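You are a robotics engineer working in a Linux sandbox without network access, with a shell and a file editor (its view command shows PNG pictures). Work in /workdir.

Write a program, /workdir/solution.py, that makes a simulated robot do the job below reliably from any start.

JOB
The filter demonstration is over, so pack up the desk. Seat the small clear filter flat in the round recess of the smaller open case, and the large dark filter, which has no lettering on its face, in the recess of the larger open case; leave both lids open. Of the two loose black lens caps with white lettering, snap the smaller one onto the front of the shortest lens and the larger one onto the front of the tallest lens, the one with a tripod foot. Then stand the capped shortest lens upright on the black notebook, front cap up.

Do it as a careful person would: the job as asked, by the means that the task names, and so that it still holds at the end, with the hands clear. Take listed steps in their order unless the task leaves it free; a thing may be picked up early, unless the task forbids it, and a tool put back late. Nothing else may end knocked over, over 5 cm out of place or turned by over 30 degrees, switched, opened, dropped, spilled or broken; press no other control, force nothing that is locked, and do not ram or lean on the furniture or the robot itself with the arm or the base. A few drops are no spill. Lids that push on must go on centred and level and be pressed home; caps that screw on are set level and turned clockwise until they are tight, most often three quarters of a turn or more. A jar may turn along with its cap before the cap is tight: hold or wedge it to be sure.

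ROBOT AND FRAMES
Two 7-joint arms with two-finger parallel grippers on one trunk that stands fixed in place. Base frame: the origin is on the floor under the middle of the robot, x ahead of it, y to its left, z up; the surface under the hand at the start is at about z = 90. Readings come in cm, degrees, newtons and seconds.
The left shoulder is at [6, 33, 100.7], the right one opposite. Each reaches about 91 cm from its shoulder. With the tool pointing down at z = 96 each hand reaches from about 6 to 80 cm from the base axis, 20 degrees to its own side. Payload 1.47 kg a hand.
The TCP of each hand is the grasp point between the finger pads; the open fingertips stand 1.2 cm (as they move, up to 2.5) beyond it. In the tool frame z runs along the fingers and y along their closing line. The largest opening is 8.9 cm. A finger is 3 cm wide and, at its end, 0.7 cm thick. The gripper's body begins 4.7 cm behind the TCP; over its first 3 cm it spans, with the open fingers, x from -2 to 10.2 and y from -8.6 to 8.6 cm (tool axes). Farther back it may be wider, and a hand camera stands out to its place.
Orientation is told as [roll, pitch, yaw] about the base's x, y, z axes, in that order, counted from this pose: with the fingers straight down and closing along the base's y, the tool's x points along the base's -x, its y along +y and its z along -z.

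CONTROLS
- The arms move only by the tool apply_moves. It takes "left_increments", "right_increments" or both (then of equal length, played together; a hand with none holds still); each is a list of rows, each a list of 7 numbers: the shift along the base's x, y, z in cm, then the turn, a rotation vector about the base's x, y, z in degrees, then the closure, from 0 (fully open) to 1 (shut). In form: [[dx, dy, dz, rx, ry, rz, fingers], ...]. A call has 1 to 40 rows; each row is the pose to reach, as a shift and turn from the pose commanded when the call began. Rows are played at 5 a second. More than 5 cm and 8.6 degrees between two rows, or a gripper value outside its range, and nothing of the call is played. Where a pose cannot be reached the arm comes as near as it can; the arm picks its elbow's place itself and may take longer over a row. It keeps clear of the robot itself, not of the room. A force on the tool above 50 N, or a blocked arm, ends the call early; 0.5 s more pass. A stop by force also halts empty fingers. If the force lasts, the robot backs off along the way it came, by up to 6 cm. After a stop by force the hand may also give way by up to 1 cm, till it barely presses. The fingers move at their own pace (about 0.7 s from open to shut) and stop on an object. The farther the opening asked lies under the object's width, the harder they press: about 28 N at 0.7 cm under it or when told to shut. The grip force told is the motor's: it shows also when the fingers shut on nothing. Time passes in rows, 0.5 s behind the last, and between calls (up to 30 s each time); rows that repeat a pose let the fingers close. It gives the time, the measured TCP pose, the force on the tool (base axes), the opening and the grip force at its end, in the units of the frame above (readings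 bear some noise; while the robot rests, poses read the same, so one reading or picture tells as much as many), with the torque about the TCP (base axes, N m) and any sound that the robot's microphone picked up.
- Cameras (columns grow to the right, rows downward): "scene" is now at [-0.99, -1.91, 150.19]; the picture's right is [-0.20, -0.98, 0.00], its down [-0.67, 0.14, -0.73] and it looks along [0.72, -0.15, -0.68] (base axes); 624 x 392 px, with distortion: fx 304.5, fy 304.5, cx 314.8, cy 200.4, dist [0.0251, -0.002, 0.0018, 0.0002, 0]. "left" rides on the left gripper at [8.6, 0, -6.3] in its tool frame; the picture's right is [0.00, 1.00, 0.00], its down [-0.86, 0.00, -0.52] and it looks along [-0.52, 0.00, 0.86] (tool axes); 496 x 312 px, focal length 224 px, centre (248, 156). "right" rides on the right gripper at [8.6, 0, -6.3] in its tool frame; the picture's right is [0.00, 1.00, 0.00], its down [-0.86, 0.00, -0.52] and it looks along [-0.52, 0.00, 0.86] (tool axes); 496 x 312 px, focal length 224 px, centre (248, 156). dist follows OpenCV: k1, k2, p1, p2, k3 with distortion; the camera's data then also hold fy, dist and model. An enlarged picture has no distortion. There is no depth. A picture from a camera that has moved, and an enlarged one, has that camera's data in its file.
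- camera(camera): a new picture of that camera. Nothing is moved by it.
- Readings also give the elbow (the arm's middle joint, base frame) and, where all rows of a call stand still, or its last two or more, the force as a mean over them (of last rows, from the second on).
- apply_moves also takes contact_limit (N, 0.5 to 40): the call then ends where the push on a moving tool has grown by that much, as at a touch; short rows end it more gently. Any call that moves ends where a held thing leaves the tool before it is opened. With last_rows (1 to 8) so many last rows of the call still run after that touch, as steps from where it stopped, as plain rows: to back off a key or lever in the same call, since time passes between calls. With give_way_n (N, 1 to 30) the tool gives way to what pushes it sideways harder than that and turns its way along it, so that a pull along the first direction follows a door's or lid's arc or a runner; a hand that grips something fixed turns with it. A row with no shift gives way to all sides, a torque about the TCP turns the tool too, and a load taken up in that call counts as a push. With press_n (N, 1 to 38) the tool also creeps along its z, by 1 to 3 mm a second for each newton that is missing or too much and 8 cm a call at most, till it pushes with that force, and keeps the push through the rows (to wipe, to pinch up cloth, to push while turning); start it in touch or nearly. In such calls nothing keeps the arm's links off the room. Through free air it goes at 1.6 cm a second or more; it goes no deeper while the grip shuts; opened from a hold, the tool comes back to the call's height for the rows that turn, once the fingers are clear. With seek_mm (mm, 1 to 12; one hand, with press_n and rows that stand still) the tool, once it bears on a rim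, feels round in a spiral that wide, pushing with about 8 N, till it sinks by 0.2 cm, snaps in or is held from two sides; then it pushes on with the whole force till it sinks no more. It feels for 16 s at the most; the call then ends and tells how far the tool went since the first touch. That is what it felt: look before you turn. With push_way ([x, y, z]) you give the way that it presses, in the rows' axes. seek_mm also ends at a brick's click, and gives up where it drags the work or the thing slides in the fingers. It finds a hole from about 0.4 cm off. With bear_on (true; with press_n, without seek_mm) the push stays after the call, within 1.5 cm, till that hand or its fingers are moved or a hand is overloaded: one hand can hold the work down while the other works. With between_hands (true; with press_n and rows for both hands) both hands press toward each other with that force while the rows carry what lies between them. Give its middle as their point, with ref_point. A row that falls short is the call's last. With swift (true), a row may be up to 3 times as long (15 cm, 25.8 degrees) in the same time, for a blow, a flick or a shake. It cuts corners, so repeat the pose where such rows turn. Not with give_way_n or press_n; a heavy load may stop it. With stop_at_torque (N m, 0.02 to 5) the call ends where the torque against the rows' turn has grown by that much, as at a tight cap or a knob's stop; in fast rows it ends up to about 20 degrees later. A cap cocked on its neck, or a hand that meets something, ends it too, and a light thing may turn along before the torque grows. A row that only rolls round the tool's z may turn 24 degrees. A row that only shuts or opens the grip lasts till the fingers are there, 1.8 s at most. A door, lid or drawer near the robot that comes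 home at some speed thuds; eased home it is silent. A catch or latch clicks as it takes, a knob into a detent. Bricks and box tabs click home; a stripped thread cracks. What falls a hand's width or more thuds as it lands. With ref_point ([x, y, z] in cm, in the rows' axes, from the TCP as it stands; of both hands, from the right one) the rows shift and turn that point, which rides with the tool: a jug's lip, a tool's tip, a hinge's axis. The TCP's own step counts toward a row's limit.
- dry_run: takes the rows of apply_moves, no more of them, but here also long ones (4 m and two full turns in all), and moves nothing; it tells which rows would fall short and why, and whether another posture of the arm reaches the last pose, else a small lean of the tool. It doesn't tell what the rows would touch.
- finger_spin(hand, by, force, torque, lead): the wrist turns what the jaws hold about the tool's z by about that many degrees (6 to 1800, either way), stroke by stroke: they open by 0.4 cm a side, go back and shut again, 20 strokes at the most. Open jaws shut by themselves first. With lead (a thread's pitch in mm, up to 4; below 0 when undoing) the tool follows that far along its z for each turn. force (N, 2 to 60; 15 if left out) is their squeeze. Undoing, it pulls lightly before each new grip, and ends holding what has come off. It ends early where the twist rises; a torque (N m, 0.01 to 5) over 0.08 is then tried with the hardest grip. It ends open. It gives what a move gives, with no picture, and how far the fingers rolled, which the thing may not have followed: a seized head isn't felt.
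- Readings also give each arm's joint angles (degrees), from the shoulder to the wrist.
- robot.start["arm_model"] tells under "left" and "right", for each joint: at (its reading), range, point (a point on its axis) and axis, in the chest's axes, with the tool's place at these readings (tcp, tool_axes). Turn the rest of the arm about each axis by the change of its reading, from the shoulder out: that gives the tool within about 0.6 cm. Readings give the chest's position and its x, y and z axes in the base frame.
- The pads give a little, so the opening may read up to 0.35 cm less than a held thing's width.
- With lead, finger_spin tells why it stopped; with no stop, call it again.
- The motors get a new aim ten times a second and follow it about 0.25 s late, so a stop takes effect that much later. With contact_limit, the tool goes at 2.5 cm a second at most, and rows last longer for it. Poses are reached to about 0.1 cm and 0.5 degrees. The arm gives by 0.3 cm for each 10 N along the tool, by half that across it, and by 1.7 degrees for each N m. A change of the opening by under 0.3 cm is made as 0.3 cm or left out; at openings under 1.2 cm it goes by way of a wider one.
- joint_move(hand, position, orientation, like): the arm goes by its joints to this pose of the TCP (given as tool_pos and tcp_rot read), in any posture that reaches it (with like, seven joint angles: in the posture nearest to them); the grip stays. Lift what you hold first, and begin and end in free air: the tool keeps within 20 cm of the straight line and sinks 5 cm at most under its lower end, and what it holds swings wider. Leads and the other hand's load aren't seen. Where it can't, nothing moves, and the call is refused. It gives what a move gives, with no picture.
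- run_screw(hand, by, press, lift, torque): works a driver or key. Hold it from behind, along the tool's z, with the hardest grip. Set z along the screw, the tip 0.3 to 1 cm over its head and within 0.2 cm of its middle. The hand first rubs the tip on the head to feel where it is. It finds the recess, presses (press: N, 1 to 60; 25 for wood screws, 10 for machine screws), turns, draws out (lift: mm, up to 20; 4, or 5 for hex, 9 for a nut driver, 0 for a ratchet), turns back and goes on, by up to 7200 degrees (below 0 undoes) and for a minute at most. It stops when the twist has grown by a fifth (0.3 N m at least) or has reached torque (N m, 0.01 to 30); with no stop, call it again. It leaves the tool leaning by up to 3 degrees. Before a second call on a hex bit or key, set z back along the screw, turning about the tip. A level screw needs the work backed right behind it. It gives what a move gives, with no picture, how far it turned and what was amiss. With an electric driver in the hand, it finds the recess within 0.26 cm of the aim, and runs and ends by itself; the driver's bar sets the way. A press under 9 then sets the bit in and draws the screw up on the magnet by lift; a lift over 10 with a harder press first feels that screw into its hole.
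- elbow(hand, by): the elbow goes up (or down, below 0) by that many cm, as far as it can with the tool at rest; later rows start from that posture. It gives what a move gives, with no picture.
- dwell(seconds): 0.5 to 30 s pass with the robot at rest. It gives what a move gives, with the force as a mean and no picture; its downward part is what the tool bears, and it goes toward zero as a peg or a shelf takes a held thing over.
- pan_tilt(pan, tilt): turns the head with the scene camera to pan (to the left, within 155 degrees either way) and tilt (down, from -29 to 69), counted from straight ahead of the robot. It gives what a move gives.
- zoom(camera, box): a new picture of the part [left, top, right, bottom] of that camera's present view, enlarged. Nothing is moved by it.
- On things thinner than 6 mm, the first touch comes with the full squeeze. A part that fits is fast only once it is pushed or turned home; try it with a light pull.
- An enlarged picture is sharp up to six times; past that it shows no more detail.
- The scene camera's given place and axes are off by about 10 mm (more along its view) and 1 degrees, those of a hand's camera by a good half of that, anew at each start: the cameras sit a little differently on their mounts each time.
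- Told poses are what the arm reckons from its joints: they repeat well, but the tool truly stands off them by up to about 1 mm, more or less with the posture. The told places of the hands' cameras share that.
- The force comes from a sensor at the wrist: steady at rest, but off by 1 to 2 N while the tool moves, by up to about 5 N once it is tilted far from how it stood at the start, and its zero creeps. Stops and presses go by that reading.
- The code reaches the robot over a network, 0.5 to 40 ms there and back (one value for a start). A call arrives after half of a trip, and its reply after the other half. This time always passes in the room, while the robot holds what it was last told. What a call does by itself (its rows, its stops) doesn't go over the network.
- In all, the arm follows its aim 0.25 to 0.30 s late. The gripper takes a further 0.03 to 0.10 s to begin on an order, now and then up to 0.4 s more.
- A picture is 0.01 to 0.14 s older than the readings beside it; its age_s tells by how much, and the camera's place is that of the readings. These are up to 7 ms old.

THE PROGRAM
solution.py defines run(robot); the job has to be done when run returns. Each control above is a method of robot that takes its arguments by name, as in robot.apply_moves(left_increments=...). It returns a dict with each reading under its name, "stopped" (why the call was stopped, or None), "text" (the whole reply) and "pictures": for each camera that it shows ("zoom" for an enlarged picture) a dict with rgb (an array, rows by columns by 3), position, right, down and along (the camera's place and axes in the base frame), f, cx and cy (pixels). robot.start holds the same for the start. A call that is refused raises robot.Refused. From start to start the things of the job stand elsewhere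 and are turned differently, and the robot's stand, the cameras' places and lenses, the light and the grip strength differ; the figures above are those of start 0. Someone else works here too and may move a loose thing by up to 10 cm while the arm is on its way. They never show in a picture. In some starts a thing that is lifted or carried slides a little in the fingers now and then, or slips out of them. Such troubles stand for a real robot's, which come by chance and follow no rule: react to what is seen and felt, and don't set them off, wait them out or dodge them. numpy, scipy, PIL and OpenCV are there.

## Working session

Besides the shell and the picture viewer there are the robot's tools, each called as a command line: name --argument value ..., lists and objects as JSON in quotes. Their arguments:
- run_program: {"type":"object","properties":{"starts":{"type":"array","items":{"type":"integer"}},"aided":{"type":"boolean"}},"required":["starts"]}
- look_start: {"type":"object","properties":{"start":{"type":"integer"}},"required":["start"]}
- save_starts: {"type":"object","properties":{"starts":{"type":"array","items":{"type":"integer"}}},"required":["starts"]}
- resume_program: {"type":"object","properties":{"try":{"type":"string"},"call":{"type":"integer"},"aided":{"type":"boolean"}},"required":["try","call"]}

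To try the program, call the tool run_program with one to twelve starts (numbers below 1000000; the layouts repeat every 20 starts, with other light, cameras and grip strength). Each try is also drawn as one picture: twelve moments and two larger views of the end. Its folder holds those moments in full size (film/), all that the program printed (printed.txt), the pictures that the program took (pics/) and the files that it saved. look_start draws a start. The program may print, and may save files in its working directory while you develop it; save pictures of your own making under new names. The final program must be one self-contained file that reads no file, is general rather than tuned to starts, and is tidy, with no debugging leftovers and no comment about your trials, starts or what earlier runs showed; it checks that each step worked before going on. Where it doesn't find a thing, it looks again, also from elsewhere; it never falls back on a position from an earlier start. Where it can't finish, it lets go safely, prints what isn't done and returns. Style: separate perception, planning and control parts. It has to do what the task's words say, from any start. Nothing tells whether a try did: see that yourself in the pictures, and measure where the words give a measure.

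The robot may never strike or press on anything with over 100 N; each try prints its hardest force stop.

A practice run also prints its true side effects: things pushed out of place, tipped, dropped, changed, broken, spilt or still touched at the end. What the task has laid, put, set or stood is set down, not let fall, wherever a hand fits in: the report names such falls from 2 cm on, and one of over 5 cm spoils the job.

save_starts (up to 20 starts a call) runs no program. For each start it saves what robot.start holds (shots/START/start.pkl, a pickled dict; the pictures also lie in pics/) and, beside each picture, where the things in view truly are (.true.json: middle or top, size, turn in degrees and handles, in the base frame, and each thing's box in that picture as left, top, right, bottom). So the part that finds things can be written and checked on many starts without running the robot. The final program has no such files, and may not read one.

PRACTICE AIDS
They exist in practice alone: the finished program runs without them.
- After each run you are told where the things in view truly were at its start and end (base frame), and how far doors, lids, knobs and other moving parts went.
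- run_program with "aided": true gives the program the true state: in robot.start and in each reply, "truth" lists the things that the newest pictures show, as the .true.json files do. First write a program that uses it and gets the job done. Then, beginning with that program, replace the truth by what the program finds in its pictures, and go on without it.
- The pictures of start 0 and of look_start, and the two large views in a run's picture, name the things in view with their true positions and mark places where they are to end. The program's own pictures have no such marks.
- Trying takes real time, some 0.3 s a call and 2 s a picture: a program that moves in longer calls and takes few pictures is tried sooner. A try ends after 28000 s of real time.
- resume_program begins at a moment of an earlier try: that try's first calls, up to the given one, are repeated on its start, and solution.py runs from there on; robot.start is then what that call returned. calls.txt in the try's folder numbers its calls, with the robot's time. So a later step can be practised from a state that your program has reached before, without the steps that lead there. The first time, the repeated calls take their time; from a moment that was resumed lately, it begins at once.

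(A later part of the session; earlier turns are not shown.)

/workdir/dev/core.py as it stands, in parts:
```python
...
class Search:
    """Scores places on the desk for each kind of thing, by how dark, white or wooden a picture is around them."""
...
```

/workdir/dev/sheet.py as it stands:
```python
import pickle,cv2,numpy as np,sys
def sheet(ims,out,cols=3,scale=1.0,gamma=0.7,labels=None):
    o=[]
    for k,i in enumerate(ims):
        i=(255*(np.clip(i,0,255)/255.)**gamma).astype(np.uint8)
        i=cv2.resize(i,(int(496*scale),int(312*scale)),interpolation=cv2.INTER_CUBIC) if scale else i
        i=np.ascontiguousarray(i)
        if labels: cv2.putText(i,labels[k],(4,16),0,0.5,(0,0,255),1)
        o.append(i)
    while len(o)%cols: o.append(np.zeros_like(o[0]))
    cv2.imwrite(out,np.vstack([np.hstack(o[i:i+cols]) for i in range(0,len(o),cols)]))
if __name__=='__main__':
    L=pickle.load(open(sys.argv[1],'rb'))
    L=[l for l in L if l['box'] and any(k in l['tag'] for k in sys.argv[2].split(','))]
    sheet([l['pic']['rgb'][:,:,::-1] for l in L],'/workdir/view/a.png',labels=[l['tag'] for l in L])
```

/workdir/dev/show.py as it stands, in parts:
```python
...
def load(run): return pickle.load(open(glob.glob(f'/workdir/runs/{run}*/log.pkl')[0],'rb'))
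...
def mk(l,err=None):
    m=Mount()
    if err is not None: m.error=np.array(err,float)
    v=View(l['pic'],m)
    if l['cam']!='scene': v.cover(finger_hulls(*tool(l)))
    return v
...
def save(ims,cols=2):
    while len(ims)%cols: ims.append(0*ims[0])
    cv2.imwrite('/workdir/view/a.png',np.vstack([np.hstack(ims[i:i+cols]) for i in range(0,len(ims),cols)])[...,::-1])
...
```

```bash
cd /workdir; cat src/e_hand.py; cat dev/trace_run.py dev/brief.sh dev/build.sh
```

```text
# ======================================================================================
# Control: what a hand can do
# ======================================================================================

class Hand:
    """One arm with its camera, and the skills that the job is made of."""

    def __init__(self, link, side, desk):
        self.link, self.side, self.desk, self.arm = link, side, desk, Arm(link, side)
        self.camera = HandCamera(link, self.arm)
        self.planner = Planner(self.arm.kinematics, desk, self.camera.from_pose)
        self.held, self.grip, self.calibrated, self.parked = None, None, False, False

    # ---- travelling ----

    @property
    def load(self):
        return self.grip.balls(self.held.shape) if self.held else ()

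    @property
    def high(self):
        return self.arm.aim.at[2] > self.desk.height + 31.5

    def swing(self, pose):
        self.parked = False
        self.arm.swing(pose, self.arm.kinematics.elbow_up(pose))

    def visit(self, poses, tries=6):
        """Goes to the first of some poses to which there is a clear way."""
        arm = self.arm
        for goal in islice(poses, tries):
            if self.high and not self.held and (self.parked or goal.at[2] < arm.aim.at[2] - 3):
                self.swing(replace(self.planner.high_pose(goal.at, 33.0), yaw=goal.yaw))
            waypoints = self.planner.route(arm.joints, arm.aim, goal, arm.gap, self.load)
            if waypoints:
                note("go", self.side, [(*w.at.round(1), round(w.yaw)) for w in waypoints], level=2)
                arm.move(*waypoints, rest=1)
                return
        raise Trouble(f"the {self.side} hand finds no clear way")

    def go(self, pose):
        self.visit([pose])

    def draw_back(self, height=HOVER):
        self.arm.move(self.arm.aim.raised(0.8), step=0.4)
        self.arm.move(self.arm.aim.raised(height - 0.8), step=2.0)

    def rise(self):
        if not self.high:
            here = self.arm.aim
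            self.visit(replace(self.planner.high_pose(here.at + shift, 33.0), yaw=here.yaw)
                       for shift in np.vstack([np.zeros(3), 15 * heading_ring(5)]))

    def direction(self, outward):
        """A far place at an angle from straight ahead, counted towards this arm's side."""
        shoulder = self.arm.kinematics.shoulder
        return shoulder + 60 * heading(outward * np.sign(shoulder[1]))

    def park(self):
        if not self.parked:
            self.rise()
            self.swing(self.planner.high_pose(self.direction(85), 36.0, farthest=30.0))
            self.parked = True

    # ---- looking ----

    def picture(self, points=None):
        view = self.camera.zoom(points)
        if self.held:
            view.cover(self.held.shape.hulls(*self.grip.thing_at(self.arm.pose), 0.4))
        return view

    def look_around(self):
        self.desk.take_in(self.picture(), 0.8 if self.calibrated else 1.5)

    def overview(self, at, farthest=45.0):
        self.rise()
        self.arm.set_fingers(FULL_GAP)
        self.swing(self.planner.high_pose(at, lean=25.0, farthest=farthest))
        self.look_around()

    def look_from(self, thing, yaw, **options):
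        self.visit(self.planner.viewpoints(thing, yaw, self.arm.gap, self.load, **options))

    def close_up(self, thing):
        view = self.picture(np.vstack(thing.shape.circles(thing.at, thing.up, 1.2 + thing.doubt)))
        view.cover([hull for other in self.desk.present(thing) if other.kind == "lens" for hull in other.hulls(0.3)])
        return view

    def find_again(self, thing):
        """Looks for a thing that is not where it was, from here and from higher up."""
        note("lost", thing)
        thing.doubt = max(thing.doubt, 1.5)
        for turn in (None, 0, 120, -120):
            if turn is not None:
                self.look_from(thing, self.arm.kinematics.plain_yaw(thing.at) + turn, heights=(25, 17, 11), margin=4.0)
            self.look_around()
            if thing in self.desk.seen:
                return
        thing.lost = True
        raise Trouble(f"the {thing.name} is not in sight")

    def measure(self, thing):
        """Fixes a round thing's pose from close up."""
        spin = self.arm.aim.yaw - self.arm.kinematics.plain_yaw(thing.at)
        views = self.views_all_round(thing, (60, -60) if spin > 0 else (-60, 60), ((9, 12, 17, 25, 6),))
        if not self.desk.fix_pose(thing, views):
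            thing.doubt = 1.5
            raise Trouble(f"the {thing.name} could not be measured")

    def confirm(self, thing):
        """A last look before the hand comes down on a thing."""
        if not self.desk.fix_place(thing, self.close_up(thing)):
            self.find_again(thing)
            raise Moved(f"the {thing.name} has been moved")

    def views_all_round(self, thing, spins, heights):
        """Close pictures of a thing from several sides; it is looked for anew if it moves meanwhile."""
        for _ in range(3):
            views, plain = [], self.arm.kinematics.plain_yaw(thing.at)
            for spin, choices in product(spins, heights):
                self.look_from(thing, plain + spin, heights=choices)
                views.append(self.close_up(thing))
                if not self.desk.recognise(thing, views[-1], settle=self.calibrated):
                    break
            else:
                return views
            self.find_again(thing)
        raise Trouble(f"the {thing.name} does not stay in sight")

    def calibrate(self, target, level):
        """Finds how the camera sits on its mount, from a sharp target and, if that is tilted, a level thing."""
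        views = self.views_all_round(target, (-120, 0, 120), ((15, 19, 25), (7, 10, 13)))
        done = self.desk.fix_mount(target, views, self.camera.mount)
        if done and tilt_of(target.up) > 1.0:
            views = self.views_all_round(level, (60, -60), ((10, 14, 18),))
            done = self.desk.fix_mount_height(level, views, self.camera.mount)
        if not done:
            raise Trouble(f"the {self.side} camera could not be calibrated")
        self.calibrated = True

    def check_grip(self):
        """Sees whether the held thing is still in the fingers, and still sits there as it did."""
        thing, pose = self.held, self.arm.pose
        if abs(self.arm.gap - thing.width) > 0.45:
            raise Trouble(f"the {thing.name} has slipped")
        at, up = self.grip.thing_at(pose)
        view = self.camera.zoom(np.vstack(thing.shape.circles(at, up, 1.2)))
        same = fit(thing.shape, [view], at, up, reaches=(0.3, 0.12, 0.08))
        free = fit(thing.shape, [view], at, up, height=0.3, tilt=5.0)
        note("held", thing.name, ((same.at - at) @ pose.axes).round(2), round(same.support, 2), "free", ((free.at - at) @ pose.axes).round(2), np.degrees((free.up - up) @ pose.axes)[:2].round(1), round(free.support, 2), round(free.seen, 2), level=1)
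        note("true in hand", thing, pose, self.grip, level=1)

    # ---- feeling ----

    def feel(self, pose, above, below, sideways=0.1):
        """How far above a pose the tool meets something, or None."""
        self.arm.move(pose.raised(above), step=2.0)
        self.arm.settle(pose.raised(above), sideways, 0.1)
        if self.arm.touch(pose.raised(-below)):
            return float((self.arm.pose.at - pose.at) @ UP / pose.up[2])
        return None

    def feel_desk(self, near):
        """Finds the desk's height with the fingertips, on a bare spot."""
        for station in islice(self.planner.bare_stations(Grip.planned(TOUCH_GAP, 0.0), TOUCH_GAP, near, 5.0), 3):
            self.go(station.pose.raised(HOVER + 2))
            self.arm.set_fingers(TOUCH_GAP)
            met = self.feel(station.pose, HOVER, 3.0)
            self.draw_back(HOVER + 1)
            self.arm.set_fingers(FULL_GAP)
            if met is not None:
                return self.desk.height + met
        raise Trouble("the fingers did not find the desk")

    def feel_height(self, at, up, gap):
        """How far above a place the fingertips meet something when they are so far apart, or None."""
        pose = Grip.planned(gap, 0.0, self.grip.lean).tool_pose(at, up, self.arm.aim.yaw)
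        self.arm.move(pose.raised(1.5), step=0.5)
        self.arm.set_fingers(gap)
        met = self.feel(pose, 1.3, 0.4)
        self.arm.move(pose.raised(1.5), step=0.5)
        return met

    def feel_riding(self, disc, case):
        """By how much a filter that was just let go stands higher over its case's walls than it should."""
        walls, ring = (self.feel_height(case.at, case.up, disc.width + wider) for wider in (RELEASE, -0.9))
        note("probe", disc.name, walls, ring, ring - walls - disc.shape.height + CASE_WALL)
        if walls is None or ring is None:
            return np.inf
        return ring - disc.shape.height - min(walls - CASE_WALL, 0.2)

    # ---- taking ----

    def straddle(self, thing, pose, grip):
        """Brings the open fingers down beside a thing; tells by how much the desk there is higher than thought."""
        clear = thing.shape.height + CAP_HEIGHT + 0.2 - grip.tips
        self.arm.set_fingers(open_gap(thing))
        self.go(pose.raised(max(HOVER, clear + 1)))
        if thing.kind != "lens" and self.desk.lies_flat(thing):
            to_desk = grip.tips + tip_reach(thing.width) - tip_reach(self.arm.gap)
            met = self.feel(pose.raised(-to_desk), clear + to_desk, 0.4)
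            note("desk touch", met, level=1)
            if met is not None and abs(met) < 0.3:
                return met
        elif self.feel(pose, clear, 0.0) is None:
            return 0.0
        raise Trouble(f"the fingers did not get down beside the {thing.name}")

    def close_on(self, thing, grip):
        arm = self.arm
        arm.set_fingers(thing.width - 0.9)
        note("gripped", thing.name, self.side, arm.gap, arm.read("gripper_force"))
        if not -0.45 < arm.gap - thing.width < 0.2:
            arm.set_fingers(open_gap(thing))
            raise Trouble(f"the fingers missed the {thing.name}")
        self.held, thing.held, thing.host = thing, True, None
        self.grip = grip.taken(arm.pose, thing.at, thing.up)
        self.draw_back()
        self.check_grip()

    def pick(self, thing, station):
        self.arm.set_fingers(FULL_GAP)
        self.look_from(thing, station.pose.yaw)
        self.confirm(thing)
        pose = station.grip.tool_pose(thing.at, thing.up, station.pose.yaw)
        met = self.straddle(thing, pose, station.grip)
        thing.at = thing.at + met * UP
        self.arm.move(pose.raised(met), step=1.0)
        self.arm.settle(pose.raised(met), 0.1, 0.03)
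        self.close_on(thing, station.grip)

    def take_back(self, thing):
        """Takes hold again of a thing that was just let go."""
        pose = self.grip.tool_pose(thing.at, thing.up, self.arm.aim.yaw)
        self.arm.set_fingers(thing.width + RELEASE + 0.2)
        met = self.feel(pose, 1.3, 0.0)
        if met is not None and met > 0.1:
            raise Trouble(f"the fingers did not get down beside the {thing.name}")
        self.close_on(thing, self.grip)

    # ---- putting ----

    def carry_to(self, host):
        """Takes the held thing to just above its host; gives the tool pose that would seat it."""
        for _ in range(3):
            station = self.planner.put_station(self.held, self.grip, host, self.arm.aim.yaw)
            if not station:
                raise Trouble(f"there is no room to put the {self.held.name} on the {host.name}")
            measured_at = host.at
            try:
                if host.kind != "book":
                    self.look_from(host, station.pose.yaw, heights=(5.5, 8, 11, 17))
                    self.confirm(host)
            except Moved:
                self.measure(host)
                continue
            pose = station.pose.shifted(host.at - measured_at)
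            self.go(pose.raised(HOVER))
            if host.kind == "book" and not self.desk.still_there(host, self.picture()):
                raise Trouble(f"the {host.name} has been moved")
            self.check_grip()
            return pose
        raise Trouble(f"the {host.name} does not stay in place")

    def lower_onto(self, host, pose):
        """Lowers the held thing till it is just above its seat."""
        met = self.feel(pose, 1.6, -0.65)
        if met is None:
            met = self.feel(pose, 0.65, 0.4) if host.kind == "book" else self.find_seat(pose, PLAY[host.kind])
        if met is None or met > 0.6:
            raise Trouble(f"the {self.held.name} does not meet the {host.name} where it should")

    def find_seat(self, pose, play):
        """Touches down on rings of spots till some lie deeper than others, and goes to the middle of those."""
        touches = []
        for spots in (np.vstack([np.zeros(3), 1.15 * heading_ring(4)]), 2.4 * heading_ring(8), 4 * heading_ring(12)):
            for spot in play * spots @ about(UP, pose.yaw).T:
                met = self.feel(pose.shifted(spot), 0.6, 0.4, sideways=0.06)
                if met is None:
                    return None
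                touches.append(flat(self.arm.pose.at - pose.raised(met).at) + met * UP)
                self.arm.move(pose.shifted(spot).raised(0.6), step=0.3)
            heights = np.array(touches)[:, 2]
            if np.ptp(heights) > 0.06:
                break
        deepest = np.array(touches)[heights < heights.min() + 0.035].mean(0)
        note("touches", self.held.name, np.round(touches, 2).tolist(), "->", deepest.round(2))
        seat = pose.shifted(flat(deepest))
        self.arm.settle(seat.raised(0.6), 0.05, 0.1)
        self.arm.move(seat.raised(deepest[2] + 0.12), step=0.2)
        self.arm.settle(seat.raised(deepest[2] + 0.12), 0.025, 0.05)
        return deepest[2]

    def snap(self, lens):
        """Presses the held cap harder and harder till it snaps, and tries it with a light pull."""
        arm = self.arm
        self.link.heard()
        for force in (10, 15, 19, 23, 27, 31):
            arm.press(force, lens.up)
            sound = self.link.heard()
            if "snap" in sound:
                break
        seat = arm.aim
        note("pressed", force, sound, arm.read("force"), (self.grip.thing_at(arm.pose)[0] - seat_of(lens)[0]).round(2))
        arm.press(1, lens.up)
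        note("eased", arm.read("force"), (arm.pose.at - seat.at).round(2), level=1)
        fast = arm.touch(arm.aim.shifted(0.6 * lens.up), force=2.5, step=0.06)
        note("pulled", fast, arm.read("force"), (arm.pose.at - seat.at).round(2))
        if not fast:
            raise Trouble(f"the {self.held.name} did not snap on")
        arm.press(1, lens.up)

    def let_go(self, host=None):
        """Opens the fingers a little."""
        thing, arm = self.held, self.arm
        thing.at, thing.up = self.grip.thing_at(arm.pose)
        self.held, thing.held, thing.doubt, thing.host = None, False, 0.3, host
        arm.set_fingers(thing.width + RELEASE)

    def put_down(self, near):
        """Sets the held thing on a bare spot of the desk, clear of where it came from."""
        thing = self.held
        origin = Obstacle(thing.at, 0.0, thing.shape.radius + 2.5)
        stations = self.planner.bare_stations(self.grip, open_gap(thing), near, thing.shape.radius + 2.2,
                                              self.arm.aim.yaw, 0.02 if thing.kind == "lens" else 0.003, [origin])
        for station in islice(stations, 0, 40, 8):
            self.go(station.pose.raised(HOVER))
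            met = self.feel(station.pose, HOVER, 1.0)
            if met is not None and met < 1.2 + 1.5 * (thing.kind == "lens"):
                self.let_go()
                thing.at, thing.up, thing.doubt = flat(thing.at) + self.desk.height * UP, UP, 0.8
                note("put down", thing, thing.at.round(1), met)
                self.draw_back()
                return
            self.arm.move(station.pose.raised(HOVER))
        raise Trouble(f"there is no place to set the {thing.name} down")

    def slide(self, case, station, shift):
        """Draws a case along the desk with the fingertips in its recess."""
        self.arm.set_fingers(FULL_GAP)
        self.look_from(case, station.pose.yaw)
        self.confirm(case)
        pose = station.grip.tool_pose(case.at, UP, station.pose.yaw)
        self.arm.set_fingers(TOUCH_GAP)
        self.go(pose.raised(HOVER))
        if self.feel(pose, 1.5, 1.0) is None:
            raise Trouble(f"the fingers missed the {case.name}")
        case.at, case.slid, case.doubt = case.at + shift, case.slid + shift, 1.0
        self.arm.press(4, UP, shift)
        self.draw_back()

    def come_free(self):
        """After trouble: lifts off, and sets down what is still in the fingers."""
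        thing = self.held
        if thing and not self.arm.gripping:
            thing.at, thing.up = flat(self.grip.thing_at(self.arm.pose)[0]) + self.desk.height * UP, UP
            self.held, thing.held, thing.lost, thing.doubt = None, False, True, 2.0
        below = [o.top for o in self.planner.tall() if o.plan_distance(self.arm.aim.at) < 2]
        lift = max(below, default=self.desk.height + 1.0) + HOVER + 1.5 - self.arm.aim.at[2]
        if lift > 0.8:
            self.draw_back(min(lift, HOVER + 1))
        if self.held:
            self.put_down(thing.at)
"""development runner: the program itself does not see the truth; the trace compares with it"""
import sys,time,pickle,traceback; sys.path.insert(0,'/workdir/dev')
import core
from core import *
from aid import Rec
TN={'notebook':'notebook','tall lens':'telephoto zoom lens','large case':'77mm polarizing filter case','small case':'58mm UV filter case','short lens':'standard prime lens','large cap':'telephoto zoom front cap','dark filter':'77mm polarizing filter','small cap':'standard prime front cap','clear filter':'58mm UV filter'}
MID={'clear filter':.335,'dark filter':.22,'small cap':.39,'large cap':.39,'short lens':3.55}
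def traced(robot,main=None,LEVEL=-1):
    rec=Rec(robot); full=open('trace.txt','w')
    def tr(n):
        t=rec.T.get(TN.get(n)); return None if t is None else (np.array(t.get('top',t.get('centre')),float),t)
    def hook(*a,level=0):
        out=[]; thing=None
        if a[0]=='true in hand':
            _,th,pose,g=a; t=tr(th.name); c=t[0].copy(); c[2]=(t[1]['foot_top_z'][0]+t[1]['foot_top_z'][1])/2 if 0 else c[2]
            a=('   true-grip',((c-(MID[th.name])*pose.axes@g.up-pose.at)@pose.axes-g.at).round(2),'tilt',t[1]['tilt'])
        for x in a:
            if isinstance(x,Thing):
                thing=x; out.append(x.name); rec.log[-1].setdefault('thing',x.name); t=tr(x.name)
                if t: out.append(f"[{t[0][0]} {t[0][1]} t{t[1].get('tilt')} z{t[1].get('foot_top_z',[0])[0]} y{t[1].get('yaw')}]")
            elif isinstance(x,Fit):
                t=tr(thing.name) if thing else None; e=x.at-(flat(t[0]) if t else 0)
                out.append(f'({e[0]:.2f},{e[1]:.2f},{e[2]:.2f} t{tilt_of(x.up):.1f} s{x.support:.2f} v{x.seen:.2f})')
            elif isinstance(x,Station): out.append(f'(merit {x.merit:.2f} yaw {x.pose.yaw:.0f} lean {tilt_of(x.pose.up):.0f})')
            elif isinstance(x,Hand): pass
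            elif isinstance(x,(float,np.floating)): out.append(f'{x:.2f}')
            else: out.append(str(x).replace('np.float64',''))
        line=f"{rec.last.get('time_s',0):.0f}s #{len(rec.log)} "+' '.join(out); print(line,file=full,flush=True)
        if level<=LEVEL: print(line[:150])
    ofit=core.fit; calls=[]
    def fit_(shape,views,at,up=UP,*a,**k):
        r=ofit(shape,views,at,up,*a,**k); return r
    oz=core.Camera.zoom
    def z(self,points=None):
        v=oz(self,points); rec.log[-1]['view']=v; rec.log[-1]['by']=[f.name for f in traceback.extract_stack()[-6:-1]]; return v
    core.Camera.zoom=z
    core.NOTE[0]=hook; t0=time.process_time()
    def full_run(r):
        J=core.Job(r); J.do(); J.head.zoom()
    try: (main or full_run)(rec)
    except Exception: print(traceback.format_exc()[-1500:])
    finally:
        print('cpu',round(time.process_time()-t0),'pics',len(rec.log))
        for l in rec.log:
            if 'view' in l: v=l.pop('view'); l['err']=v.mount.error; l['covered']=np.packbits(v.covered>0)
        rec.save()
        T=rec.T; o=[]
        for a,b in(('clear filter','small case'),('dark filter','large case'),('small cap','short lens'),('large cap','tall lens'),('short lens','notebook')):
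            try: f,k=T[TN[a]],T[TN[b]]; o.append(f"{a}: {(np.array(f['centre'])-k['centre']).round(1)} t{f['tilt']}/{k['tilt']} z{f['foot_top_z']}")
            except Exception: o.append(a+' ?')
        print('END',' | '.join(o),file=full,flush=True)
#!/bin/bash
# brief.sh RUN [pattern]
for d in /workdir/runs/$1*; do echo "== $d"; grep -E "${2:-TROUBLE|lost|slide|put down|probe|pressed|END|lens top|there|mount}" $d/trace.txt | cut -c1-${W:-250}; grep -A12 Traceback $d/printed.txt | tail -6; done
#!/bin/bash
# dev/core.py keeps the trace lines; dev/final.py is the file without them
cd /workdir; python3 - <<'PY'
import glob,re
parts=[open(f).read().strip('\n') for f in sorted(glob.glob('src/*.py'))]
text='\n\n\n'.join(parts)+'\n'
open('dev/core.py','w').write(text+'\n\ndef note(*a, level=0):\n    NOTE[0](*a, level=level)\nNOTE=[lambda *a,level=0: None]\n')
open('dev/final.py','w').write(''.join(l for l in text.splitlines(True) if not re.match(r'\s*note\(',l)))
PY
```

```bash
cd /workdir; ls runs | tail -8; head -40 runs/020_start21/trace.txt | cut -c1-200; cat dev/show.py dev/aid.py
```

```text
015_start20
016_start20
017_start24
018_start24
019_start28
020_start21
020_start23
020_start31
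7s #1 seen notebook 1.00 [ 56.72 -28.59  90.  ] 0 MOVED
7s #1 seen tall lens 0.93 [56.23 30.03 90.  ] 276 MOVED
7s #1 seen large case 0.87 [58.36  1.69 90.32] 0 MOVED
7s #1 seen small case 0.91 [56.94 16.49 90.32] 352 MOVED
7s #1 seen short lens 1.00 [ 52.46 -11.44  90.  ] 0 MOVED
7s #1 seen large cap 1.00 [42.01 29.82 90.  ] 0 MOVED
7s #1 seen dark filter 1.00 [43.21  1.69 90.  ] 0 MOVED
7s #1 seen small cap 1.00 [ 41.27 -14.47  90.  ] 0 MOVED
7s #1 seen clear filter 0.91 [40.01  9.62 90.  ] 0 MOVED
12s #2 seen tall lens 0.79 [57.01 30.52 90.  ] 273 
12s #2 seen large case 1.00 [58.81  2.52 90.32] 0 
12s #2 seen small case 1.00 [57.63 17.19 90.32] 352 
12s #2 seen short lens 0.97 [ 52.67 -10.37  90.  ] 0 
12s #2 seen large cap 1.00 [43.08 30.57 90.  ] 0 
12s #2 seen dark filter 1.00 [43.84  2.65 90.  ] 0 
12s #2 seen small cap 1.00 [ 41.74 -13.24  90.  ] 0 
12s #2 seen clear filter 0.78 [40.81 10.52 90.  ] 0 
12s #2 TROUBLE the fingers did not find the desk
14s #3 seen tall lens 0.76 [57.   30.57 90.  ] 273 
14s #3 seen large case 1.00 [58.81  2.58 90.32] 0 
14s #3 seen small case 1.00 [57.63 17.27 90.32] 352 
14s #3 seen short lens 0.97 [ 52.67 -10.31  90.  ] 0 
14s #3 seen large cap 1.00 [43.07 30.63 90.  ] 0 
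14s #3 seen dark filter 1.00 [43.84  2.71 90.  ] 0 
14s #3 seen small cap 1.00 [ 41.74 -13.19  90.  ] 0 
14s #3 seen clear filter 0.85 [40.81 10.59 90.  ] 0 
14s #3 TROUBLE the fingers did not find the desk
16s #4 seen tall lens 0.78 [57.02 30.6  90.  ] 273 
16s #4 seen large case 1.00 [58.81  2.57 90.32] 0 
16s #4 seen small case 1.00 [57.63 17.26 90.32] 352 
16s #4 seen short lens 0.97 [ 52.67 -10.32  90.  ] 0 
16s #4 seen large cap 1.00 [43.07 30.62 90.  ] 0 
16s #4 seen dark filter 1.00 [43.84  2.71 90.  ] 0 
16s #4 seen small cap 1.00 [ 41.74 -13.2   90.  ] 0 
16s #4 seen clear filter 0.85 [40.82 10.58 90.  ] 0 
16s #4 TROUBLE the fingers did not find the desk
18s #5 seen tall lens 0.78 [57.01 30.59 90.  ] 273 
18s #5 seen large case 1.00 [58.81  2.58 90.32] 0 
18s #5 seen small case 1.00 [57.63 17.27 90.32] 352 
18s #5 seen short lens 0.97 [ 52.67 -10.31  90.  ] 0 
import sys,glob,pickle; sys.path.insert(0,'/workdir/dev')
from trace_run import *
from sheet import sheet
def load(run): return pickle.load(open(glob.glob(f'/workdir/runs/{run}*/log.pkl')[0],'rb'))
def tool(l):
    h=l['cam']; ax=Rotation.from_euler('xyz',l['read'][h+'_tcp_rot'],degrees=True).as_matrix()@TOOL_DOWN
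    up=-ax[:,2]; return Pose(np.array(l['read'][h+'_tool_pos']),bearing(leaning(up).T@-ax[:,0]),up),l['read'][h+'_finger_gap']
def mk(l,err=None):
    m=Mount()
    if err is not None: m.error=np.array(err,float)
    v=View(l['pic'],m)
    if l['cam']!='scene': v.cover(finger_hulls(*tool(l)))
    return v
def overlay(v,shape,at,up=UP,reach=.2,k=2):
    im=cv2.resize((255*(v.rgb/255)**.7).astype(np.uint8),None,fx=k,fy=k,interpolation=cv2.INTER_CUBIC)
    e,_=trace(v,shape,at,up,reach)
    if len(e):
        m=shape.miss(*v.rays(e),at,up)
        for p,d in zip(e,m): cv2.circle(im,tuple(((p+.5)*k).astype(int)),2,(0,255,0) if abs(d)<.06 else (255,0,0) if d>0 else (0,0,255),-1)
    return im
def save(ims,cols=2):
    while len(ims)%cols: ims.append(0*ims[0])
    cv2.imwrite('/workdir/view/a.png',np.vstack([np.hstack(ims[i:i+cols]) for i in range(0,len(ims),cols)])[...,::-1])
if __name__=='__main__':
    L=load(sys.argv[1]); idx=eval(sys.argv[2]); sheet([L[i-1]['pic']['rgb'][...,::-1] for i in idx],'/workdir/view/a.png',labels=[str(i) for i in idx],cols=3)
from core import *
import pickle
class Rec:
    """wraps the robot: keeps the truth and every picture"""
    def __init__(s,robot):
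        s.r=robot; s.start=robot.start; s.Refused=robot.Refused; s.T={}; s.log=[]; s.last={}; s.tag=''; s.take(robot.start)
    def take(s,r):
        for t in r.get('truth') or []: s.T[t['name']]={**s.T.get(t['name'],{}),**t}
        s.last.update({k:v for k,v in r.items() if k not in('pictures','truth','text')})
    def __getattr__(s,n):
        def f(**kw):
            r=getattr(s.r,n)(**kw); s.take(r)
            for c,p in r['pictures'].items():
                s.log.append(dict(tag=s.tag,cam=kw.get('camera',c),box=kw.get('box'),pic=p,read=dict(s.last),T=dict(s.T)))
            return r
        return f
    def save(s,n='log.pkl'): pickle.dump(s.log,open(n,'wb'))
    def c(s,n): t=s.T[n]; return np.array(t.get('centre',t.get('top')),float)
NAMES=dict(uv='58mm UV filter',pol='77mm polarizing filter',c58='58mm UV filter case',c77='77mm polarizing filter case',prime='standard prime lens',tele='telephoto zoom lens',cap58='standard prime front cap',cap77='telephoto zoom front cap',book='notebook')
def true_obstacles(rec):
    t=rec.c(NAMES['tele']); yaw=rec.T[NAMES['tele']]['yaw']
    return [Obstacle(t,113,4.4),Obstacle(t+5.8*heading(yaw),104.5,0.3,(2,2),yaw),Obstacle(rec.c(NAMES['prime']),97,3.8)]
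def zoom_at(link,cam,pose,c,w):
    ax=pose.axes; pos=pose.at+ax@[8.6,0,-6.3]; r=ax@[0,1,0]; d=ax@[-.856,0,-.517]; a=ax@[-.517,0,.856]
    v=c-pos; z=v@a; u,vv=248+224.3*(v@r)/z,156+224.3*(v@d)/z; w=w*224.3/z; hh=w*312/496
    box=[max(0,int(u-w)),max(0,int(vv-hh)),min(496,int(u+w)),min(312,int(vv+hh))]
    return link.call('zoom',camera=cam,box=box)['pictures']['zoom']
def park(arm):
    k=arm.kinematics; s=1 if arm.side=='left' else -1
    at=k.shoulder+heading(s*85)*30; at[2]=126
    p=Pose(at,k.plain_yaw(at))
    if arm.aim.at[2]<122:
        at=arm.aim.at; d=flat(at-k.shoulder)
        arm.move(arm.aim.at_height(max(at[2],104)), Pose(flat(k.shoulder)+unit(d)*min(norm(d),48)+UP*123,arm.aim.yaw))
    arm.swing(p,k.elbow_up(p))
def ready(arm,goal):
    k=arm.kinematics; d=flat(goal.at-k.shoulder); at=flat(k.shoulder)+unit(d)*np.clip(norm(d),25,46)+UP*123
    p=Pose(at,goal.yaw); arm.swing(p,k.elbow_up(p))
```

```bash
cd /workdir; cat > dev/t1.py <<'E'
from show import *
L=load('020_start21'); l=L[1]
v=mk(l); s=Search(v,90.0)
ims=[v.rgb.astype(np.uint8)]
d=np.nan_to_num(s.maps['dark'],nan=.5); ims.append(np.dstack([d*255,d*255,s.desk*120]).astype(np.uint8))
save(ims)
print(l['read']['left_tool_pos'],l['cam'])
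E
cd dev; python3 t1.py
```

```text
[44.59, 9.83, 123.99] left
```

View /workdir/view/a.png

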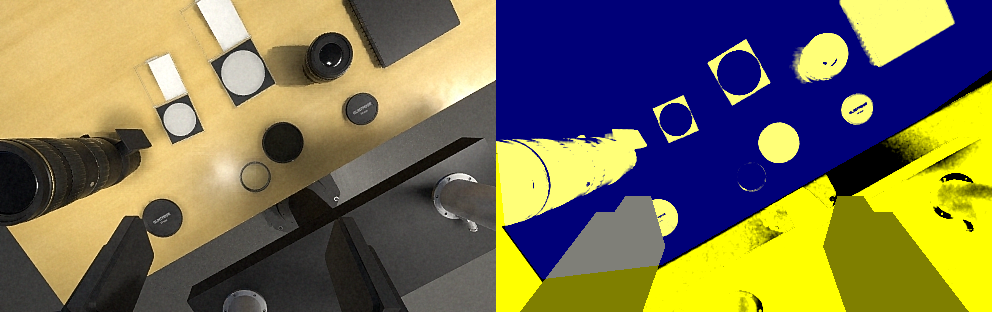

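```bash
cd /workdir; grep -vE "seen|recognise|settled| go " runs/020_start31/trace.txt | cut -c1-190 | sed -n '14,75p'; grep -n -i -B1 -A1 "left the tool" runs/020_start31/calls.txt | cut -c1-250 | head -20
```

```text
165s #28 gripped dark filter right 7.88 27.5
167s #29 held dark filter [ 0.02 -0.05 -0.  ] 0.53 free [-0.05  0.07  0.2 ] [-1.  -2.1] 0.53 0.76
167s #29    true-grip [ 0.17 -0.03 -0.07] tilt 0
180s #29 put down dark filter [64.2 -20.0 t0 z90.0 y-107.0] [ 64. -20.  90.] 0.25
199s #32 measured dark filter [64.2 -20.0 t0 z90.0 y-107.0] (-0.05,-0.05,89.96 t0.6 s0.75 v1.00) (-0.05,-0.04,89.97 t0.0 s0.78 v1.00)
199s #32 yaw dark filter [64.2 -20.0 t0 z90.0 y-107.0] 0.00
218s #35 measured small case [40.3 7.6 t0 z90.0 y36.0] (-0.02,0.03,90.32 t0.2 s1.00 v1.00) (-0.02,0.03,90.32 t0.0 s1.00 v1.00)
218s #35 yaw small case [40.3 7.6 t0 z90.0 y36.0] 306.00
238s #38 measured large case [59.0 -8.0 t0 z90.0 y90.0] (-0.01,-0.08,90.30 t0.1 s1.00 v1.00) (-0.01,-0.08,90.31 t0.0 s1.00 v1.00)
238s #38 yaw large case [59.0 -8.0 t0 z90.0 y90.0] 0.00
257s #41 measured small case [40.3 7.6 t0 z90.0 y36.0] (-0.03,0.02,90.33 t0.4 s1.00 v1.00) (-0.03,0.02,90.32 t0.0 s1.00 v1.00)
257s #41 yaw small case [40.3 7.6 t0 z90.0 y36.0] 306.00
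276s #44 measured clear filter [42.2 -8.2 t0 z90.0 y-135.0] (-0.01,-0.10,89.93 t1.2 s0.77 v1.00) (0.00,-0.10,89.96 t0.0 s0.75 v1.00)
276s #44 yaw clear filter [42.2 -8.2 t0 z90.0 y-135.0] 0.00
276s #44 plan clear filter right (merit 4.13 yaw 214 lean 0)
280s #45 confirmed clear filter [42.2 -8.2 t0 z90.0 y-135.0] (-0.00,-0.10,89.95 t0.0 s0.72 v1.00)
288s #45 desk touch 0.02
291s #45 gripped clear filter right 5.92 27.2
292s #46 held clear filter [-0.05  0.06  0.02] 0.90 free [-0.34  0.09  0.09] [-3.   0.4] 0.86 0.70
292s #46    true-grip [ 0.03  0.01 -0.08] tilt 0
295s #47 confirmed small case [40.3 7.6 t0 z90.0 y36.0] (-0.01,-0.09,90.31 t0.0 s1.00 v0.68)
297s #48 held clear filter [-0.07  0.04  0.01] 0.52 free [-0.6   0.04  0.24] [-2.8 -0.1] 0.91 0.70
297s #48    true-grip [-0.03  0.   -0.03] tilt 0
320s #48 touches clear filter [[-0.03, -0.01, 0.08], [-0.01, -0.11, 0.27], [0.13, -0.03, 0.11], [0.03, 0.17, 0.0], [-0.12, -0.01, 0.11]] -> [0.03 0.17 0.  ]
338s #48 probe clear filter 0.34 0.65 0.02
355s #51 measured large case [59.0 -8.0 t0 z90.0 y90.0] (-0.02,-0.08,90.27 t0.3 s1.00 v1.00) (-0.02,-0.08,90.29 t0.0 s1.00 v1.00)
355s #51 yaw large case [59.0 -8.0 t0 z90.0 y90.0] 0.00
373s #54 measured dark filter [64.2 -20.0 t0 z90.0 y-107.0] (-0.04,0.01,89.93 t1.0 s0.72 v1.00) (-0.04,-0.01,89.97 t0.0 s0.75 v1.00)
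373s #54 yaw dark filter [64.2 -20.0 t0 z90.0 y-107.0] 0.00
373s #54 plan dark filter right (merit 4.25 yaw 193 lean 0)
380s #55 confirmed dark filter [64.2 -20.0 t0 z90.0 y-107.0] (-0.02,-0.05,89.96 t0.0 s0.74 v1.00)
388s #55 desk touch 0.00
390s #55 gripped dark filter right 7.92 23.2
392s #56 held dark filter [-0.15 -0.06  0.  ] 0.60 free [-0.07  0.02  0.07] [-3.4 -3.4] 0.60 0.75
392s #56    true-grip [ 0.   -0.01 -0.04] tilt 0
394s #56 TROUBLE the right arm did not arrive: stopped in row 8 (right hand): the held thing left the tool; the commanded pose is now the measured one
408s #59 lost large case [59.0 -8.0 t0 z90.0 y90.0]
413s #61 lost large case [59.0 -8.0 t0 z90.0 y90.0]
429s #65 lost large case [59.0 -8.0 t0 z90.0 y90.0]
439s #68 TROUBLE the large case does not stay in sight
460s #71 lost large case [59.0 -8.0 t0 z90.0 y90.0]
477s #75 lost large case [59.0 -8.0 t0 z90.0 y90.0]
494s #79 lost large case [59.0 -8.0 t0 z90.0 y90.0]
503s #82 TROUBLE the large case does not stay in sight
522s #85 measured large case [59.0 -8.0 t0 z90.0 y90.0] (-0.03,-0.04,90.81 t6.2 s0.25 v1.00) (-0.03,-0.04,90.32 t0.0 s0.22 v1.00)
522s #85 TROUBLE the large case could not be measured
537s #88 measured large case [59.0 -8.0 t0 z90.0 y90.0] (-0.02,-0.04,90.77 t6.5 s0.26 v1.00) (-0.03,-0.04,90.31 t0.0 s0.24 v1.00)
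537s #88 TROUBLE the large case could not be measured
552s #90 lost large case [59.0 -8.0 t0 z90.0 y90.0]
569s #94 lost large case [59.0 -8.0 t0 z90.0 y90.0]
586s #98 lost large case [59.0 -8.0 t0 z90.0 y90.0]
595s #101 TROUBLE the large case does not stay in sight
613s #104 measured short lens [53.0 -21.0 t0 z90.8 y-90.0] (-0.28,-0.18,89.95 t3.5 s0.74 v1.00) (-0.03,-0.07,89.98 t0.0 s0.72 v1.00)
613s #104 yaw short lens [53.0 -21.0 t0 z90.8 y-90.0] 0.00
628s #107 measured small cap [42.0 -24.0 t0 z90.0 y-90.0] (-0.06,-0.06,90.00 t3.3 s0.96 v1.00) (-0.05,-0.06,89.97 t0.0 s0.92 v1.00)
628s #107 yaw small cap [42.0 -24.0 t0 z90.0 y-90.0] 0.00
628s #107 plan small cap right (merit 3.89 yaw 234 lean 0)
633s #108 confirmed small cap [42.0 -24.0 t0 z90.0 y-90.0] (-0.05,-0.07,89.96 t0.0 s0.84 v1.00)
641s #108 desk touch -0.02
643s #108 gripped small cap right 6.00 22.9
645s #109 held small cap [ 0.    0.05 -0.  ] 0.98 free [-0.06  0.01  0.02] [-0.1 -1.6] 0.84 0.69
645s #109    true-grip [ 0.05  0.06 -0.06] tilt 0
```

```bash
cd /workdir; cat > dev/t1.py <<'E'
from show import *
L=load('020_start31')
sheet([L[i-1]['pic']['rgb'][...,::-1] for i in (57,58,59,61,84,85)],'/workdir/view/a.png',labels=[str(i) for i in (57,58,59,61,84,85)],cols=3)
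for i in (56,57,58,84): print(i,L[i-1]['read']['right_tool_pos'],[ (k,v) for k,v in L[i-1]['T'].items() if 'polarizing filter'==k[5:]])
E
cd dev; python3 t1.py; cd ..; grep -n "" runs/020_start31/calls.txt | sed -n 1,5p | cut -c1-200; grep -E "TROUBLE" runs/0{18,19,20}*/trace.txt | grep -v "find the desk" | cut -c1-220 | grep -v "large case"; tail -30 runs/020_start31/printed.txt | cut -c1-300
```

```text
56 [64.12, -20.01, 95.32] [('77mm polarizing filter', {'name': '77mm polarizing filter', 'centre': [64.1, -20.0, 93.6], 'size': [7.9, 7.9, 0.5], 'yaw': -107.0, 'tilt': 0, 'foot_top_z': [93.4, 93.9]})]
57 [46.72, -13.78, 123.96] [('77mm polarizing filter', {'name': '77mm polarizing filter', 'centre': [58.7, -8.7, 90.8], 'size': [7.9, 7.9, 0.5], 'yaw': -105.0, 'tilt': 4, 'foot_top_z': [90.3, 91.3]})]
58 [57.35, -6.9, 99.51] [('77mm polarizing filter', {'name': '77mm polarizing filter', 'centre': [58.7, -8.7, 90.8], 'size': [7.9, 7.9, 0.5], 'yaw': -105.0, 'tilt': 4, 'foot_top_z': [90.3, 91.3]})]
84 [57.26, -6.72, 99.54] [('77mm polarizing filter', {'name': '77mm polarizing filter', 'centre': [58.7, -8.7, 90.8], 'size': [7.9, 7.9, 0.5], 'yaw': -105.0, 'tilt': 4, 'foot_top_z': [90.3, 91.3]})]
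1:1 3.6 s joint_move
2:2 7.0 s joint_move
3:3 7.0 s zoom
4:4 8.9 s apply_moves
5:5 12.1 s joint_move
runs/020_start23/trace.txt:476s #72 TROUBLE the dark filter did not lie flat in its recess
runs/020_start31/trace.txt:394s #56 TROUBLE the right arm did not arrive: stopped in row 8 (right hand): the held thing left the tool; the commanded pose is now the measured one
runs/020_start31/trace.txt:831s #127 TROUBLE the right arm did not arrive: stopped in row 6 (right hand): the held thing left the tool; the commanded pose is now the measured one
runs/020_start31/trace.txt:852s #133 TROUBLE the short lens has been moved
the right arm did not arrive: stopped in row 8 (right hand): the held thing left the tool; the commanded pose is now the measured one; trying again
the large case does not stay in sight; trying again
the large case does not stay in sight; trying again
the large case could not be measured; trying again
the large case could not be measured; trying again
the large case does not stay in sight; trying again
the right arm did not arrive: stopped in row 6 (right hand): the held thing left the tool; the commanded pose is now the measured one; trying again
the short lens has been moved; trying again
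Not done: the dark filter is not on the large case.
cpu 19 pics 142
```

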